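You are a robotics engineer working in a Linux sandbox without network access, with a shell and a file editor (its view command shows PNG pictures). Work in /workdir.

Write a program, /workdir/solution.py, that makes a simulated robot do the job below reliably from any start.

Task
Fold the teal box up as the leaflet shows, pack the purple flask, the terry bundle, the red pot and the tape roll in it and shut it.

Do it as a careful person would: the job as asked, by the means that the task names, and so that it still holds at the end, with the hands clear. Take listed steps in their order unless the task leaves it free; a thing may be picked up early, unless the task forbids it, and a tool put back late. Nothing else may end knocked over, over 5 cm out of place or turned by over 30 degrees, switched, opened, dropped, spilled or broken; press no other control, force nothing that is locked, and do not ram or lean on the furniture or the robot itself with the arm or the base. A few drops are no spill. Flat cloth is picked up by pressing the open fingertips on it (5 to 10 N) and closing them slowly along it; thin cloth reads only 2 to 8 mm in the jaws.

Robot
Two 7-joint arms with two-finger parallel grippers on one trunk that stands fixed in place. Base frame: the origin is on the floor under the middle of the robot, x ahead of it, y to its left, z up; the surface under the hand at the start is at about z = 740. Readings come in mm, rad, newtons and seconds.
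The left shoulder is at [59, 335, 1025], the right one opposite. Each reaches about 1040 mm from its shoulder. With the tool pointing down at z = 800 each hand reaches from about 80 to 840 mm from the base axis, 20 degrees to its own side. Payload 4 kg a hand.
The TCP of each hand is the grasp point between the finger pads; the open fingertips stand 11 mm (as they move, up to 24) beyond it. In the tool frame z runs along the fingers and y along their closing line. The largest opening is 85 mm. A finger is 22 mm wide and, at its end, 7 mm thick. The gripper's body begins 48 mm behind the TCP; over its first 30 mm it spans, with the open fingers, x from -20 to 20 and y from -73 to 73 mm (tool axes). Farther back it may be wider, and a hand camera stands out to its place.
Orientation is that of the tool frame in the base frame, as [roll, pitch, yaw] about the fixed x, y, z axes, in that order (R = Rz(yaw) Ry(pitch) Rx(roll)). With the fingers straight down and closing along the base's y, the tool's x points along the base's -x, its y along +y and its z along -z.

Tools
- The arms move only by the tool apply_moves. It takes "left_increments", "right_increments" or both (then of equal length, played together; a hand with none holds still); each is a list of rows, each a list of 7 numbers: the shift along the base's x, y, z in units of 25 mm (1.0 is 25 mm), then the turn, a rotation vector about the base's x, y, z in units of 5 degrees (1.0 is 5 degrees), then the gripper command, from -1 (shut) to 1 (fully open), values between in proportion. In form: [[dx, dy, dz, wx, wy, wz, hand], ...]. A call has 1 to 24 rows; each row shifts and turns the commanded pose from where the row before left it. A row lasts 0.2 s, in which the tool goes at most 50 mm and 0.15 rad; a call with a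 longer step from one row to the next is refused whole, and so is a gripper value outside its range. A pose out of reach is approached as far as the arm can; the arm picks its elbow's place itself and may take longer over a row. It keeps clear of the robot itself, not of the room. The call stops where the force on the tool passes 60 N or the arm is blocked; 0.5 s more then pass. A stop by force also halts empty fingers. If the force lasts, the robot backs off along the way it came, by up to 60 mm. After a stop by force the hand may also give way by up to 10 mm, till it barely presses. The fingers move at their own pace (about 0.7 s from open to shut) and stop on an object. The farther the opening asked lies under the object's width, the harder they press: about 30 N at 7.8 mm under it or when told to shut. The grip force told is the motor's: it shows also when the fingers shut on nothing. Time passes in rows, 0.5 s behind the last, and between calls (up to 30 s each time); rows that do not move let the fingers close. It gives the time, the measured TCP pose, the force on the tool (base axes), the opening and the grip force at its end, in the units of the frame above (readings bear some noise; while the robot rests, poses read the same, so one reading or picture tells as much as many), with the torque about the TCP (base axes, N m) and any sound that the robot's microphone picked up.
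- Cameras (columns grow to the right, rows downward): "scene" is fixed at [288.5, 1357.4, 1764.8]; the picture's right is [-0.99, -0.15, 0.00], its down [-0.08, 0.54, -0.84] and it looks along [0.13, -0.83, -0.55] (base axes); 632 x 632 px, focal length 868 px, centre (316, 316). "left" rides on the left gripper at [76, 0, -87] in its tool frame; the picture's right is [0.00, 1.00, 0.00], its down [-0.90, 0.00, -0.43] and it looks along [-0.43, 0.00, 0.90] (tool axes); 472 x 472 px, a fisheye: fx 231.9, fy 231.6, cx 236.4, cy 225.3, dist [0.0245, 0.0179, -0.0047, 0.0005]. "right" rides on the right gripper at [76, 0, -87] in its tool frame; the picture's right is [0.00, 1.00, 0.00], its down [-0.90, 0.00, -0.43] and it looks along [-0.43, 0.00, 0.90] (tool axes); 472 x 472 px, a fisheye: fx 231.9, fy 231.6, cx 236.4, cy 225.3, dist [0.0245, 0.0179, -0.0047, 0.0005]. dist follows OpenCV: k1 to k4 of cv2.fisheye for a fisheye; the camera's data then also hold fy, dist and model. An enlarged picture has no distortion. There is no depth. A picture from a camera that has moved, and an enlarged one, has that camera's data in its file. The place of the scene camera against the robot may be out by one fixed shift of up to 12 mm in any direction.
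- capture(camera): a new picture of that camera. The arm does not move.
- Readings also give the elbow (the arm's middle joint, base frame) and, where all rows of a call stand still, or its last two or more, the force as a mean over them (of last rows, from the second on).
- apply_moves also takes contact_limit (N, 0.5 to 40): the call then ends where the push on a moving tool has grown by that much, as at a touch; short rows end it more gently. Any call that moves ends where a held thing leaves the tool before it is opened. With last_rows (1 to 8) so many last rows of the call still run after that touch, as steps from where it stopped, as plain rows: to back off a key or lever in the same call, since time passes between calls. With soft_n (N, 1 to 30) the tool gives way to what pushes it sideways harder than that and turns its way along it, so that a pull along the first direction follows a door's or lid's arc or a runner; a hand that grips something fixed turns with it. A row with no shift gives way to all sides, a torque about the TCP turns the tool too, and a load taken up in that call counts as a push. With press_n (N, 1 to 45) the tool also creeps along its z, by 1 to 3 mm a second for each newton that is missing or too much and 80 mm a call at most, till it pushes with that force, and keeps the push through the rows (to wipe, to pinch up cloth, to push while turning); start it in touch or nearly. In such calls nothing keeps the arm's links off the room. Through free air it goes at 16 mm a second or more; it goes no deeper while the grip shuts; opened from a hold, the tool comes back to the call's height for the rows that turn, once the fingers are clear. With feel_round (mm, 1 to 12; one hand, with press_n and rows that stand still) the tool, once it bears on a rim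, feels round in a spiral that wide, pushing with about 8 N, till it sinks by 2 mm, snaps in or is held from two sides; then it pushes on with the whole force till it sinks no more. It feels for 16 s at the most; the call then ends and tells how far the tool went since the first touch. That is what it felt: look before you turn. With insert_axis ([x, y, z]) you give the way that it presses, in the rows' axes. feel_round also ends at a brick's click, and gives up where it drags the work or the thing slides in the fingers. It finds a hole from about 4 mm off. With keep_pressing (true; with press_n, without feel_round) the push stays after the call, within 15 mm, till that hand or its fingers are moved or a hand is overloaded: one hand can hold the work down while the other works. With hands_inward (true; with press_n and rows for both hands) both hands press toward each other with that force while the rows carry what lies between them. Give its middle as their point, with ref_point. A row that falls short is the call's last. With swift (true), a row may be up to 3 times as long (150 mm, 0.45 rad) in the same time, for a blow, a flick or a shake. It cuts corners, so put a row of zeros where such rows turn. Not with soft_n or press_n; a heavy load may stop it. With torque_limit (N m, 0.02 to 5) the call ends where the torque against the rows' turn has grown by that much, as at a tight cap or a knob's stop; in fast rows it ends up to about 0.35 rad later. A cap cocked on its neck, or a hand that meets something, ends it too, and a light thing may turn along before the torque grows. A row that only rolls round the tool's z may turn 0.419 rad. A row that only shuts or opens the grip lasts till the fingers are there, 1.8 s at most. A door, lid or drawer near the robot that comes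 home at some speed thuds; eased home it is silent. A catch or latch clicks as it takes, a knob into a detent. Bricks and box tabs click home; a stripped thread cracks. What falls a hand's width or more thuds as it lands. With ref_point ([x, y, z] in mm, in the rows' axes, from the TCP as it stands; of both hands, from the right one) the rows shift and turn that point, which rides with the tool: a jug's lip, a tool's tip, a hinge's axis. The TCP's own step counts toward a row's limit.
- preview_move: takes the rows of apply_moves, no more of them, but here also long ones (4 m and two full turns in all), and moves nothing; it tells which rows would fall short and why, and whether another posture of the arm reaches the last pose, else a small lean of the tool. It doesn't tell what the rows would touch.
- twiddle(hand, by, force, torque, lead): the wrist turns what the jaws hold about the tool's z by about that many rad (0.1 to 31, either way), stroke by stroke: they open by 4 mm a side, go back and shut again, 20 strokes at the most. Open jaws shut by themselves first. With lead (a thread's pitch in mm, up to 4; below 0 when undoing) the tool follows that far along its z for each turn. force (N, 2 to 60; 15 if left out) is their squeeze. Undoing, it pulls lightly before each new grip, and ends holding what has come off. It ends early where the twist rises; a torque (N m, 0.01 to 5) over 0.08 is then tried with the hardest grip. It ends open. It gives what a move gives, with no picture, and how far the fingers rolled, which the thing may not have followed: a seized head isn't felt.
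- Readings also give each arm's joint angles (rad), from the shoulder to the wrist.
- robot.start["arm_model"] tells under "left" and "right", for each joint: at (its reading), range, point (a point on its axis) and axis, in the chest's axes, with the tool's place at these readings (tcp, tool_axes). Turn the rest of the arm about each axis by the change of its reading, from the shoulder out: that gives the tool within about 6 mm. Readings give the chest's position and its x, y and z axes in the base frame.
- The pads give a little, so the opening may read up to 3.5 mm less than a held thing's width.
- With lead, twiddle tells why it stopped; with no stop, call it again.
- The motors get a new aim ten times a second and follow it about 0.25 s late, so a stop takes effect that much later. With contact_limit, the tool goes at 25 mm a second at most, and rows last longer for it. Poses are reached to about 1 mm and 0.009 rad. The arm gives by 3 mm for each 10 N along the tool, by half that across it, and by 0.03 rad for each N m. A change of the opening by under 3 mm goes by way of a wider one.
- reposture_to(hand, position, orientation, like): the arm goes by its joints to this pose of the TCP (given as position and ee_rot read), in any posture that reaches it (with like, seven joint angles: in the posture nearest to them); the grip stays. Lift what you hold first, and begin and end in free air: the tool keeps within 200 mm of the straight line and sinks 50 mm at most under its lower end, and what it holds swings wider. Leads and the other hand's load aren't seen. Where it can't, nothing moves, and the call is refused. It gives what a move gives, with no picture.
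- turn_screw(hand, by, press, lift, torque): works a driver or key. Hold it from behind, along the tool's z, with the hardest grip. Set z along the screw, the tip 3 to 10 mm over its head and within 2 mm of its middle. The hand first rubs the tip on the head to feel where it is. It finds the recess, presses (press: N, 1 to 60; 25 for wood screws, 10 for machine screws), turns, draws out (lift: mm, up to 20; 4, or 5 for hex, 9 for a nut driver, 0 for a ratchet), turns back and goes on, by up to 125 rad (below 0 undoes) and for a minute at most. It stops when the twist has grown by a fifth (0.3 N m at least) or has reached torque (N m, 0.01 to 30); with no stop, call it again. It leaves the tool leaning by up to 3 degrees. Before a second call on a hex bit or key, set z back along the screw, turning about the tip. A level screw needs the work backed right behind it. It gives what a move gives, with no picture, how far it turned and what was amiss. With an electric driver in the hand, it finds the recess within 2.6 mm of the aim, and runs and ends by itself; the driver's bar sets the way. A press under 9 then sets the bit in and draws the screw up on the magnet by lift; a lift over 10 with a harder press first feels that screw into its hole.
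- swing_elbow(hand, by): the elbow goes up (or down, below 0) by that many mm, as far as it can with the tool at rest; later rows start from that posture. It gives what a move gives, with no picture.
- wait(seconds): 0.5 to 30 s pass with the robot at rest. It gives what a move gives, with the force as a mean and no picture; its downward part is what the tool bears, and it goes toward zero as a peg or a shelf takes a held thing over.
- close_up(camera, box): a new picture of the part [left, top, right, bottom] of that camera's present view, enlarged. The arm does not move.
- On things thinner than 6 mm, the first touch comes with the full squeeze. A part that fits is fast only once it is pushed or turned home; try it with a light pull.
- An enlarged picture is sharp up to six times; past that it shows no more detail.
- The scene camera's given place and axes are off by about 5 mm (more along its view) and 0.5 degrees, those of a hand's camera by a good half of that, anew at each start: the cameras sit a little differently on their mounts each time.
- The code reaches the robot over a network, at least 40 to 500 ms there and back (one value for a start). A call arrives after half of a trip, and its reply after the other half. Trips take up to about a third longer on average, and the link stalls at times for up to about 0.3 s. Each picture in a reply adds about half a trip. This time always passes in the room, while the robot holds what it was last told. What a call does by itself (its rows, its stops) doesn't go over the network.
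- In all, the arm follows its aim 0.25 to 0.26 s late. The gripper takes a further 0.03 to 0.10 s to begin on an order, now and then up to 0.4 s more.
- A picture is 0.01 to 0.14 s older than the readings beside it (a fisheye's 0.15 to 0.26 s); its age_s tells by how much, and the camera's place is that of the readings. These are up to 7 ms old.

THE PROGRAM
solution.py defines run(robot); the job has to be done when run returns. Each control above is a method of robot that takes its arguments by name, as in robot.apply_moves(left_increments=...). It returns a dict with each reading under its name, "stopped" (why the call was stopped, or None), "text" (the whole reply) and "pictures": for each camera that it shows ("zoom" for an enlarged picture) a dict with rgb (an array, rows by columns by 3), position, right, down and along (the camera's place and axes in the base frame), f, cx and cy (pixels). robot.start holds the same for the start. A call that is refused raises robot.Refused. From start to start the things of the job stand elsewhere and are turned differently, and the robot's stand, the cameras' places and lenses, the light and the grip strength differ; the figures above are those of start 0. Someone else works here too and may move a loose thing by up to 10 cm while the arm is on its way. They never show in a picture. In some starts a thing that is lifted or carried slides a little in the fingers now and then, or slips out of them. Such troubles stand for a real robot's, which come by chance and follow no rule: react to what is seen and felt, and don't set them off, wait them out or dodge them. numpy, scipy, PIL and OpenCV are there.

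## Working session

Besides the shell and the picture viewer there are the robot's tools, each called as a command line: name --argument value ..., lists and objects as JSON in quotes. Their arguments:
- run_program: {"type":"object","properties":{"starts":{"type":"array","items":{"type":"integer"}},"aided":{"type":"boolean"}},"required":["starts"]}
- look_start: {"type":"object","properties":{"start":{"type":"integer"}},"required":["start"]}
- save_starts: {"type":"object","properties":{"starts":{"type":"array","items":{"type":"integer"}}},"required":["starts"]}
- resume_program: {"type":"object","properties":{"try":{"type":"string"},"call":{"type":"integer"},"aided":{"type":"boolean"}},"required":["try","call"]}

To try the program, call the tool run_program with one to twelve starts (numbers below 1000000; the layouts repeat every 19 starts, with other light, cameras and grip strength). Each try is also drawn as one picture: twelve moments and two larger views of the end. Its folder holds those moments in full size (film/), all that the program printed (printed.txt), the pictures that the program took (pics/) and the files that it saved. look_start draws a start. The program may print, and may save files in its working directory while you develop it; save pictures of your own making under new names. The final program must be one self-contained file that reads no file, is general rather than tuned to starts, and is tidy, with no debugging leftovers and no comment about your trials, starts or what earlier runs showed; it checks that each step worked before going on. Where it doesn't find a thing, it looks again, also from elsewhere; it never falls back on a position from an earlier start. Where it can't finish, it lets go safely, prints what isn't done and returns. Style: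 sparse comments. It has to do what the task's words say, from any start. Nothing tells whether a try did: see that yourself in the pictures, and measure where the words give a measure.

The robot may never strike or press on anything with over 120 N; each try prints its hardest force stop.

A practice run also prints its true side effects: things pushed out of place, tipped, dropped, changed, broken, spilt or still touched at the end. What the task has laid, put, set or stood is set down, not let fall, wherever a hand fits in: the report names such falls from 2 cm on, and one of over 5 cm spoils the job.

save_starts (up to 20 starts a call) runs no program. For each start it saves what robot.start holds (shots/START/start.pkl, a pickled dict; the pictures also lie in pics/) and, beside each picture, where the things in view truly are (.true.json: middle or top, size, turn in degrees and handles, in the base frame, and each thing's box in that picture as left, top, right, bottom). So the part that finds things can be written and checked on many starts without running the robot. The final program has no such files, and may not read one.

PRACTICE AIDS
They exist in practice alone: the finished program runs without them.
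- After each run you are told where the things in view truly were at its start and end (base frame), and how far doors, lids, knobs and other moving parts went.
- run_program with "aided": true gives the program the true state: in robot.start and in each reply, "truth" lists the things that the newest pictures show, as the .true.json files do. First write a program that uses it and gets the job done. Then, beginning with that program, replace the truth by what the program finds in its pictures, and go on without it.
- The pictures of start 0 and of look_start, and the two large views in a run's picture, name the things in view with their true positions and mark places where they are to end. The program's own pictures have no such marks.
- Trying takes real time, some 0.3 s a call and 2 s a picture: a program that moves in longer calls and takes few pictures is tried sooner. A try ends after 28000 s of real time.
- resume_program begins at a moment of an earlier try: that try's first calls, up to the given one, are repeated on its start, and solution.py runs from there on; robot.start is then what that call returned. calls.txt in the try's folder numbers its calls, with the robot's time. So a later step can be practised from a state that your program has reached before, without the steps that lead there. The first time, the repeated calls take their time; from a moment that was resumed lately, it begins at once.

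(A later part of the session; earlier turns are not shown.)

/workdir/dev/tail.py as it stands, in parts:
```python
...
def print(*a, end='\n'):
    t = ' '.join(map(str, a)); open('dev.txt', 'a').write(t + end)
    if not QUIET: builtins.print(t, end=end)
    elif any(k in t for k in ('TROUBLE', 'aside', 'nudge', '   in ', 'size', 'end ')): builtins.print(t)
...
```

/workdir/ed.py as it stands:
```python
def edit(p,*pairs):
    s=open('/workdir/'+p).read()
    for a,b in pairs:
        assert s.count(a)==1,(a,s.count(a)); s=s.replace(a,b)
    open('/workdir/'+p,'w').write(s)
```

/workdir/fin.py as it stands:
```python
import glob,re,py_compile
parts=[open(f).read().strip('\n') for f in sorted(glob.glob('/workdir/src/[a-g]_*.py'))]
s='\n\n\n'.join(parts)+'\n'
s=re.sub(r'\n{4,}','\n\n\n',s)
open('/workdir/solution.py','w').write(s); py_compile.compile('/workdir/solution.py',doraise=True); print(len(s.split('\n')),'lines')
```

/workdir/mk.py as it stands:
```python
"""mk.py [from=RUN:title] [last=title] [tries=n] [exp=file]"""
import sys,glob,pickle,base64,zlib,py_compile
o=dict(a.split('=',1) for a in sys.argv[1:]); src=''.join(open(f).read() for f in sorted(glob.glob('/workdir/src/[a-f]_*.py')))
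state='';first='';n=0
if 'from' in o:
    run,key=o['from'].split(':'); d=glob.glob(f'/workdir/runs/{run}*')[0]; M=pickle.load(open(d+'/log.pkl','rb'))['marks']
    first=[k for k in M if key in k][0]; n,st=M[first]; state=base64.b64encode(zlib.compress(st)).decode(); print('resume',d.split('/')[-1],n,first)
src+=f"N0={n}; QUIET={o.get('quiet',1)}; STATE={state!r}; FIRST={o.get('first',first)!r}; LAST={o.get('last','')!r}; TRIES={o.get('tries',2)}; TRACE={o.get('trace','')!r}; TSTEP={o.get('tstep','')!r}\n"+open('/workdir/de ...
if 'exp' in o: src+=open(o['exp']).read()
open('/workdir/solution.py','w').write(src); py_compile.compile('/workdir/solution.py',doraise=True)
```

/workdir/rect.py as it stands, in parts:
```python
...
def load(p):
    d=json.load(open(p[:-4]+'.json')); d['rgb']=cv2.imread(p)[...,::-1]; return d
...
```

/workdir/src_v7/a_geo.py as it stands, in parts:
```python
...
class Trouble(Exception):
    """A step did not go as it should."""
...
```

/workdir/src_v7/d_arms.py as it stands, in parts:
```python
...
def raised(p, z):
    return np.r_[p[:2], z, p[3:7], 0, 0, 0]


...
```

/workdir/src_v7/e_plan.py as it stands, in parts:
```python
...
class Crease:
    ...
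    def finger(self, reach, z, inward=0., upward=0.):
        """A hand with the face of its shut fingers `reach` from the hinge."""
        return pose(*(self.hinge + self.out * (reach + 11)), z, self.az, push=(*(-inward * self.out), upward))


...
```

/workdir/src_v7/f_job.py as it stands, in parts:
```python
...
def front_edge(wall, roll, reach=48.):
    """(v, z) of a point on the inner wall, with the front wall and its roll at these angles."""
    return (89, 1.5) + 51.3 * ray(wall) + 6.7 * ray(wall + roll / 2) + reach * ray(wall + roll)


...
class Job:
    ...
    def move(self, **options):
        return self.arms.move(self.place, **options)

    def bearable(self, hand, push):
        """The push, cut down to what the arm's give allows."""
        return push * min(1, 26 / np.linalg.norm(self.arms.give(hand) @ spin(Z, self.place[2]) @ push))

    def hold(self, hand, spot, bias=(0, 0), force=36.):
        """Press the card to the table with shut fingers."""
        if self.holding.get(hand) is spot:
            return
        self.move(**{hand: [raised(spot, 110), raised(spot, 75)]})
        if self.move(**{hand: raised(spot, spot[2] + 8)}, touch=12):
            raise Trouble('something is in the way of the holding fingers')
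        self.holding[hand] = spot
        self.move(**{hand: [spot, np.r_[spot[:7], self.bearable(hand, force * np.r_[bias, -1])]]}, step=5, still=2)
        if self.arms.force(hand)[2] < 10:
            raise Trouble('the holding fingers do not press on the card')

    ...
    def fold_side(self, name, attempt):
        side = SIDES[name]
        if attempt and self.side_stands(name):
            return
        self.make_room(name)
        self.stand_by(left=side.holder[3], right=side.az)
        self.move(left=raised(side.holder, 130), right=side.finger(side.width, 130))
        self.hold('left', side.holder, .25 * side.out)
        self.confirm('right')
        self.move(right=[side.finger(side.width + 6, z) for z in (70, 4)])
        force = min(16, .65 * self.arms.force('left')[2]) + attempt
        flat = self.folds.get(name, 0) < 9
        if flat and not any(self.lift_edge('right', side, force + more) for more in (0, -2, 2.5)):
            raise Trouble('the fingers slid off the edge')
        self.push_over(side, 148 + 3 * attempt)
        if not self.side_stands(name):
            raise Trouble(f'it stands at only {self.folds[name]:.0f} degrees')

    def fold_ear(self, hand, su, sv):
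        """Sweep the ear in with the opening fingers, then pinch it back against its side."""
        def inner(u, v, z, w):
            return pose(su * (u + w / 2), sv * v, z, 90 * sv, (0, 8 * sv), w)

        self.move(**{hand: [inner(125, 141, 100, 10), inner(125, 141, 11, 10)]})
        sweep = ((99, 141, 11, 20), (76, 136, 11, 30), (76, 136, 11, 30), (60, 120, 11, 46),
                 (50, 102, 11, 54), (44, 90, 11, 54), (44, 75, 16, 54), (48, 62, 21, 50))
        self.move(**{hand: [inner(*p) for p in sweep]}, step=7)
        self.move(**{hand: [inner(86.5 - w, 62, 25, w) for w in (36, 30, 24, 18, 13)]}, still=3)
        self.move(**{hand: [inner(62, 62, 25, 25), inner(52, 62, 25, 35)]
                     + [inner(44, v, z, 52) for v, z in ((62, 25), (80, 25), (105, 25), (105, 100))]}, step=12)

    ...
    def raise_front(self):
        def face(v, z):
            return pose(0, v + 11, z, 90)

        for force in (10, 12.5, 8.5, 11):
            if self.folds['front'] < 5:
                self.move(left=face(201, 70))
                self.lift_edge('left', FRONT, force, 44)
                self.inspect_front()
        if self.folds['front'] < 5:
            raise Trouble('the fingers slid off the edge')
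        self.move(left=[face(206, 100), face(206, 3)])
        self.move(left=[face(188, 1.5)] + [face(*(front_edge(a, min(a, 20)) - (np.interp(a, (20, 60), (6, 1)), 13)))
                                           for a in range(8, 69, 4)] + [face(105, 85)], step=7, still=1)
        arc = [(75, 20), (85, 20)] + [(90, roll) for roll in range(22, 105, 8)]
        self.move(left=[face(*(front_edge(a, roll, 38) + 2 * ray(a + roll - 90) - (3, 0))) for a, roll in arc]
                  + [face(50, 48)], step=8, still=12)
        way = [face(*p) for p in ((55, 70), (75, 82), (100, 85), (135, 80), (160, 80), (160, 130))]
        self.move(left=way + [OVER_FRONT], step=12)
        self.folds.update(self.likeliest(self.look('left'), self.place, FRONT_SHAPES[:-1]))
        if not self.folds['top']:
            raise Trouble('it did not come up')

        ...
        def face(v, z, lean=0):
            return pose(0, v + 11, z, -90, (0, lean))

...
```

```bash
cd /workdir && python3 - <<'EOF'
from ed import edit
edit('src/f_job.py',
('''    def hold(self, hand, spot, bias=(0, 0), force=36.):''','''    def descend(self, hand, p, z=12):
        """Come straight down to this height over a pose, feeling for anything in the way."""
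        self.move(**{hand: [raised(p, 110), raised(p, 75)]})
        if self.move(**{hand: raised(p, z)}, touch=12):
            raise Trouble(f'something is in the way of the {hand} hand')

    def hold(self, hand, spot, bias=(0, 0), force=36.):'''),
('''        self.move(**{hand: [raised(spot, 110), raised(spot, 75)]})
        if self.move(**{hand: raised(spot, spot[2] + 8)}, touch=12):
            raise Trouble('something is in the way of the holding fingers')
''','''        self.descend(hand, spot, spot[2] + 8)
'''),
('''        self.move(right=[side.finger(side.width + 6, z) for z in (70, 4)])
''','''        self.descend('right', side.finger(side.width + 6, 4))
        self.move(right=side.finger(side.width + 6, 4))
'''),
('''        self.move(**{hand: [inner(125, 141, 100, 10), inner(125, 141, 11, 10)]})
''','''        self.descend(hand, inner(125, 141, 11, 10), 11)
'''),
('''                self.move(left=face(201, 70))
''','''                self.descend('left', face(201, 4))
'''),
('''        self.move(left=[face(206, 100), face(206, 3)])
        self.move(left=[face(188, 1.5)] + [face(*(front_edge(a, min(a, 20)) - (np.interp(a, (20, 60), (6, 1)), 13)))
''','''        self.descend('left', face(206, 3))
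        self.move(left=face(206, 3))
        self.move(left=[face(188, 1.5)] + [face(*(front_edge(a, min(a, 20)) - (np.interp(a, (20, 60), (6, 1)), 13)))
'''))
EOF
grep -n "def fold_side" -A 20 src/f_job.py; grep -n "def raise_front" -A 26 src/f_job.py; python3 - <<'EOF'
import pickle
print(list(pickle.load(open('/workdir/runs/075_start312/log.pkl','rb'))['marks']))
EOF
python3 lg.py 075_start312 424 436 | cut -c1-200;  python3 rq.py 075_start312 428 436 left
```

```text
287:    def fold_side(self, name, attempt):
288-        side = SIDES[name]
289-        if attempt and self.side_stands(name):
290-            return
291-        self.make_room(name)
292-        self.stand_by(left=side.holder[3], right=side.az)
293-        self.move(left=raised(side.holder, 130), right=side.finger(side.width, 130))
294-        self.hold('left', side.holder, .25 * side.out)
295-        self.confirm('right')
296-        self.descend('right', side.finger(side.width + 6, 4))
297-        self.move(right=side.finger(side.width + 6, 4))
298-        force = min(16, .65 * self.arms.force('left')[2]) + attempt
299-        flat = self.folds.get(name, 0) < 9
300-        if flat and not any(self.lift_edge('right', side, force + more) for more in (0, -2, 2.5)):
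301-            raise Trouble('the fingers slid off the edge')
302-        self.push_over(side, 148 + 3 * attempt)
303-        if not self.side_stands(name):
304-            raise Trouble(f'it stands at only {self.folds[name]:.0f} degrees')
305-
306-    def fold_ear(self, hand, su, sv):
307-        """Sweep the ear in with the opening fingers, then pinch it back against its side."""
342:    def raise_front(self):
343-        def face(v, z):
344-            return pose(0, v + 11, z, 90)
345-
346-        for force in (10, 12.5, 8.5, 11):
347-            if self.folds['front'] < 5:
348-                self.descend('left', face(201, 4))
349-                self.lift_edge('left', FRONT, force, 44)
350-                self.inspect_front()
351-        if self.folds['front'] < 5:
352-            raise Trouble('the fingers slid off the edge')
353-        self.descend('left', face(206, 3))
354-        self.move(left=face(206, 3))
355-        self.move(left=[face(188, 1.5)] + [face(*(front_edge(a, min(a, 20)) - (np.interp(a, (20, 60), (6, 1)), 13)))
356-                                           for a in range(8, 69, 4)] + [face(105, 85)], step=7, still=1)
357-        arc = [(75, 20), (85, 20)] + [(90, roll) for roll in range(22, 105, 8)]
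358-        self.move(left=[face(*(front_edge(a, roll, 38) + 2 * ray(a + roll - 90) - (3, 0))) for a, roll in arc]
359-                  + [face(50, 48)], step=8, still=12)
360-        way = [face(*p) for p in ((55, 70), (75, 82), (100, 85), (135, 80), (160, 80), (160, 130))]
361-        self.move(left=way + [OVER_FRONT], step=12)
362-        self.folds.update(self.likeliest(self.look('left'), self.place, FRONT_SHAPES[:-1]))
363-        if not self.folds['top']:
364-            raise Trouble('it did not come up')
365-
366-    def roll_front(self):
367-        self.move(left=[astride(165, 130, 40, 12), astride(165, 70, 40, 12)])
368-        over = [(v, z, w, 12) for v, z, w in ((130, 72, 50), (100, 76, 60), (70, 76, 66), (56, 66, 70), (52, 54, 70))]
['look round', 'fold the near side', 'fold the far side', 'fold the back ears', 'fold the front ears', 'fold the front wall', 'raise the back wall', 'raise the back wall again0', 'fold the near wing', 'fold the far wing', 'fold the flap', 'fold the flap again0', 'pack the purple flask', 'pack the terry bundle', 'pack the red pot', 'pack the tape roll', 'pack the tape roll again0', 'shut the lid', 'shut the lid again0', 'shut the lid again1', 'end']
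424 863.8 l[510.3 51.8 154.5] F[-0.1 0.4 -0.8] w0.1 g33.6 r[463.6 -175.1 62.9] F[0.9 0.6 0.9] w78.4 g0.2 
425 865.0 l[510.4 51.9 154.1] F[0.1 -0.8 -0.2] w0.1 g32.5 r[462.7 -173.4 61.1] F[0.6 0.0 2.2] w85.0 g0.0 
426 866.3 l[510.4 51.8 154.2] F[-0.6 -0.9 -0.1] w0.1 g33.2 r[462.0 -173.8 139.6] F[0.3 0.0 0.0] w85.0 g0.0 
427 867.4 l[510.4 51.8 154.2] F[0.8 0.2 -0.6] w0.1 g33.7 r[461.9 -173.7 139.3] F[0.0 0.2 0.4] w85.0 g0.3 
428 872.9 l[470.0 120.6 183.3] F[-0.3 0.2 -1.1] w0.1 g33.0 r[478.3 -509.0 264.6] F[-0.4 0.1 0.9] w0.0 g33.7 
429 874.5 l[432.0 12.3 194.1] F[-0.1 0.2 1.0] w0.1 g33.2 r[478.3 -509.0 264.6] F[0.8 -0.5 -0.8] w0.0 g33.7 
430 875.7 l[431.9 12.6 194.1] F[-1.1 0.5 -0.4] w0.1 g33.1 r[478.3 -509.1 264.6] F[0.2 0.1 0.1] w0.0 g34.0 
431 capture left
432 capture right
433 877.4 l[431.9 12.6 194.0] F[0.1 0.2 0.0] w0.1 g33.4 r[478.3 -509.0 264.6] F[0.6 -0.1 0.0] w0.0 g33.4 
434 881.4 l[385.5 1.2 156.8] F[1.2 0.3 -0.8] w32.7 g0.1 r[478.2 -509.0 264.6] F[-0.2 0.3 0.5] w0.0 g33.4  left hand out of reach, approached as far as the arm canrow 7 (row 7: the arm would meet the r
435 882.7 l[386.4 0.8 155.9] F[-0.3 0.4 -0.2] w46.4 g0.0 r[478.3 -509.0 264.6] F[0.2 -0.7 0.9] w0.0 g34.1 
436 883.9 l[386.7 -0.2 216.1] F[-0.1 -0.7 0.3] w46.4 g0.1 r[478.4 -509.0 264.5] F[-0.3 -0.2 -0.7] w0.0 g33.7 
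428 [470, 121, 923] [0.94, 0.54, 0.71, 1.67, 2.75, -1.07, 0.1] [196, 155, 1382]
429 [432, 12, 934] [1.14, 0.58, 0.7, 1.55, 2.74, -1.15, -0.15] [164, 117, 1372]
434 [386, 1, 897] [1.94, 0.64, 1.1, 2.28, 2.42, -0.02, -0.16] [-22, 91, 1360] row 7 (row 7: the arm would meet the robot's body; short by 24.0 mm and 0.0 rad)
435 [386, 1, 896] [1.93, 0.64, 1.09, 2.28, 2.42, -0.02, -0.16] [-20, 89, 1358]
436 [387, 0, 956] [2.14, 0.63, 1.44, 2.21, 2.49, -0.27, -0.15] [-68, 111, 1359]
```

```bash
cd /workdir && python3 - <<'EOF'
from ed import edit
edit('src/f_job.py',
('''    def descend(self, hand, p, z=12):
        """Come straight down to this height over a pose, feeling for anything in the way."""
        self.move(**{hand: [raised(p, 110), raised(p, 75)]})
        if self.move(**{hand: raised(p, z)}, touch=12):
            raise Trouble(f'something is in the way of the {hand} hand')
''','''    def descend(self, hand, p):
        """Come straight down to a pose, feeling for anything in the way."""
        self.move(**{hand: [raised(p, 110), raised(p, 75)]})
        if self.move(**{hand: raised(p, p[2] + 8)}, touch=12):
            raise Trouble(f'something is in the way of the {hand} hand')
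        self.move(**{hand: p}, step=5)
'''),
('''        self.descend(hand, spot, spot[2] + 8)
''','''        self.descend(hand, spot)
'''),
('''        self.move(**{hand: [spot, np.r_[spot[:7], self.bearable(hand, force * np.r_[bias, -1])]]}, step=5, still=2)
''','''        self.move(**{hand: np.r_[spot[:7], self.bearable(hand, force * np.r_[bias, -1])]}, step=5, still=2)
'''),
('''        self.move(right=side.finger(side.width + 6, 4))
        force''','''        force'''),
('''inner(125, 141, 11, 10), 11)''','''inner(125, 141, 11, 10))'''),
('''        self.move(left=face(206, 3))
''',''))
EOF
grep -n "def descend" -A 20 src/f_job.py; awk 'length>120' src/*.py; python3 mk.py from='075_start312:fold the front wall' tries=5 quiet=0 last='raise the back wall'
```

```text
142:    def descend(self, hand, p):
143-        """Come straight down to a pose, feeling for anything in the way."""
144-        self.move(**{hand: [raised(p, 110), raised(p, 75)]})
145-        if self.move(**{hand: raised(p, p[2] + 8)}, touch=12):
146-            raise Trouble(f'something is in the way of the {hand} hand')
147-        self.move(**{hand: p}, step=5)
148-
149-    def hold(self, hand, spot, bias=(0, 0), force=36.):
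150-        """Press the card to the table with shut fingers."""
151-        if self.holding.get(hand) is spot:
152-            return
153-        self.descend(hand, spot)
154-        self.holding[hand] = spot
155-        self.move(**{hand: np.r_[spot[:7], self.bearable(hand, force * np.r_[bias, -1])]}, step=5, still=2)
156-        if self.arms.force(hand)[2] < 10:
157-            raise Trouble('the holding fingers do not press on the card')
158-
159-    def release(self, hand, w):
160-        here = self.arms.where(hand)
161-        here[6] = w
162-        self.arms.move(ORIGIN, still=2, **{hand: here})
resume 075_start312 130 fold the front wall
```

resume_program --try "075_start312" --call 130 --aided true

```text
start 312: the program ran to its end; ended at 437 s after 84 calls; force stops 0; side effects: none; picture: runs/076_start312/film.png
truly, at the start (base frame, mm): teal box middle [589.0, -224.0, 741.0], turned 179.0 degrees; purple flask middle [453.0, 89.0, 753.0], turned 0.0 degrees; teal box inside top [589.0, -226.0, 743.0], turned 179.0 degrees; terry bundle middle [660.0, 188.0, 754.0], turned -59.0 degrees; red pot middle [733.0, 27.0, 752.0], turned -146.0 degrees; tape roll middle [578.0, 72.0, 749.0], turned -33.0 degrees; teal box right side middle [479.0, -223.0, 741.0], turned to 0.0 degrees (shut 90.0, open 0.0); teal box right back ear middle [478.0, -338.0, 741.0], turned to 0.0 degrees (shut 90.0, open 0.0); teal box back wall middle [588.0, -339.0, 741.0], turned to -0.0 degrees (shut 90.0, open 0.0); teal box right front ear middle [480.0, -108.0, 741.0], turned to -0.0 degrees (shut 90.0, open 0.0); teal box right lid wing middle [487.0, -451.0, 741.0], turned to 0.0 degrees (shut 90.0, open 0.0); teal box front wall middle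 [590.0, -109.0, 741.0], turned to -0.0 degrees (shut 90.0, open 0.0); teal box lid middle [587.0, -449.0, 741.0], turned to 0.0 degrees (shut 90.0, open 0.0); teal box wall top middle [590.0, -81.0, 741.0], turned to -0.0 degrees (shut 90.0, open 0.0); teal box left side middle [699.0, -225.0, 741.0], turned to 0.0 degrees (shut 90.0, open 0.0); teal box left back ear middle [697.0, -339.0, 741.0], turned to 0.0 degrees (shut 90.0, open 0.0)
truly, at the end (base frame, mm): teal box middle [460.0, -226.0, 741.0], turned 177.0 degrees; purple flask middle [497.0, 47.0, 753.0], turned 1.0 degrees; teal box inside top [460.0, -228.0, 743.0], turned 177.0 degrees; terry bundle middle [660.0, 188.0, 754.0], turned -59.0 degrees; red pot middle [733.0, 27.0, 752.0], turned -146.0 degrees; tape roll middle [578.0, 72.0, 749.0], turned -33.0 degrees; teal box lid flap middle [442.0, -555.0, 742.0], turned to 0.0 degrees (shut 90.0, open 0.0); teal box lid middle [448.0, -450.0, 741.0], turned to -0.0 degrees (shut 90.0, open 0.0); teal box left lid wing middle [547.0, -459.0, 742.0], turned to 0.2 degrees (shut 90.0, open 0.0); teal box wall top middle [465.0, -140.0, 793.0], turned to 82.1 degrees (shut 90.0, open 0.0); teal box right lid wing middle [348.0, -448.0, 742.0], turned to 0.2 degrees (shut 90.0, open 0.0); teal box front wall middle [465.0, -137.0, 767.0], turned to 89.5 degrees (shut 90.0, open 0.0); teal box inner wall middle [464.0, -144.0, 768.0], turned to 97.0 degrees (shut 90.0, open 0.0); teal box back wall middle [454.0, -341.0, 741.0], turned to 0.0 degrees (shut 90.0, open 0.0); teal box left back ear middle [511.0, -316.0, 768.0], turned to 87.7 degrees (shut 90.0, open 0.0); teal box right back ear middle [399.0, -310.0, 768.0], turned to 87.8 degrees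 (shut 90.0, open 0.0)
truly, parts that move: teal box right side turns from 90 (shut) to 0 (open) degrees: 0 at the start, -0.1 to 144.2 on the way, 88.9 at the end; teal box right back ear turns from 90 (shut) to 0 (open) degrees: 0 at the start, -22.3 to 166.7 on the way, 87.8 at the end; teal box back wall turns from 90 (shut) to 0 (open) degrees: -0 at the start, -0.1 to 0.3 on the way, 0 at the end; teal box right front ear turns from 90 (shut) to 0 (open) degrees: -0 at the start, -22.4 to 162.8 on the way, 89.6 at the end; teal box right lid wing turns from 90 (shut) to 0 (open) degrees: 0 at the start, 0 to 0.2 on the way, 0.2 at the end; teal box front wall turns from 90 (shut) to 0 (open) degrees: -0 at the start, -0 to 90.9 on the way, 89.5 at the end; teal box lid turns from 90 (shut) to 0 (open) degrees: 0 at the start, -0.1 to 0.1 on the way, -0 at the end; teal box wall top turns from 90 (shut) to 0 (open) degrees: -0 at the start, -0.1 to 96.7 on the way, 82.1 at the end
front wall @130   @140 est front=2
  TROUBLE fold the front wall something is in the way of the left hand @ 142 fold_front [1185, 1109, 907]
   @151 est front=-1
   drag [-0 -51 -3] got [1 -47 -3] at [465 -225 -3]
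   @168 est front=2
   hold 38 grip 10 [0 10 4] [2 4 2] [1 5 2]
   @180 est front=12 front=10 ERR[1.3 1.9 -0.2] tilt0
   LEFT 195
   heard click, click call 205
   @214 est front=90 front=90 inner=97 e++=90 top=82 ERR[1.5 -0.5 -0.2] tilt0
end 214 436.2
```

```bash
cd /workdir && cp -r src src_v8 && python3 fin.py && awk 'length>120' solution.py; grep -n "#" solution.py | grep -v "# ---" ; grep -n "open(\|truth\|pickle\|print(" solution.py; python3 -m pyflakes solution.py 2>&1 | head; python3 - <<'EOF'
import ast,re
s=open('/workdir/solution.py').read(); t=ast.parse(s)
names=[n.name for n in ast.walk(t) if isinstance(n,(ast.FunctionDef,ast.ClassDef))]+[x.id for n in t.body if isinstance(n,ast.Assign) for tg in n.targets for x in ast.walk(tg) if isinstance(x,ast.Name)]
print('unused',[n for n in names if len(re.findall(r'\b'+n+r'\b',s))<2])
EOF
```

```text
1603 lines
148:        # Zero on wood and on dark things alike, so that half its height marks the card's edge.
364:                # Glare can wash out a colour; where the thing is expected, its outline is enough.
384:        # A wall that hides part of a flat thing can make it seem to lean.
598:                # Card that slides between the fingers stops a call too; the caller checks what it holds.
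635:# A panel of the lid is folded in the air: where the fingertips lie on the flat blank, the way that the hand comes
636:# from, the side of its camera, the angles of the back wall and the panel when folded, and the least that must stay.
736:            # The fingers must come down clearly on the table or clearly off it.
740:            # Any farther to the left, the arms meet.
743:            # Turned any farther, the right wrist runs out of roll.
808:    # -- looking
894:    # -- small moves
1007:    # -- folding
1130:            # Once rolled, the inner wall springs back only to level; the outer finger must then bring the wall up.
1189:                # A wall that springs back would wedge itself between half-open fingers.
1279:    # -- packing
1424:            # The hand takes out some of the pitch; the table turns the thing the rest of the way in the fingers.
1476:    # -- shutting
1488:            # Pushed high up, a lid that is bent already would land its wings on the ears.
1524:        # Each grip on the front wall has eased its inner half up a little.
1582:            print(f'Trouble with "{title}": {trouble}')
1588:                print(f'Trouble in backing off: {trouble}')
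1600:            print('Not done:', ', '.join(title for title, _, _ in steps[done:]))
1602:    print('The box is folded, packed and shut.')
python3.13: No module named pyflakes
unused []
```

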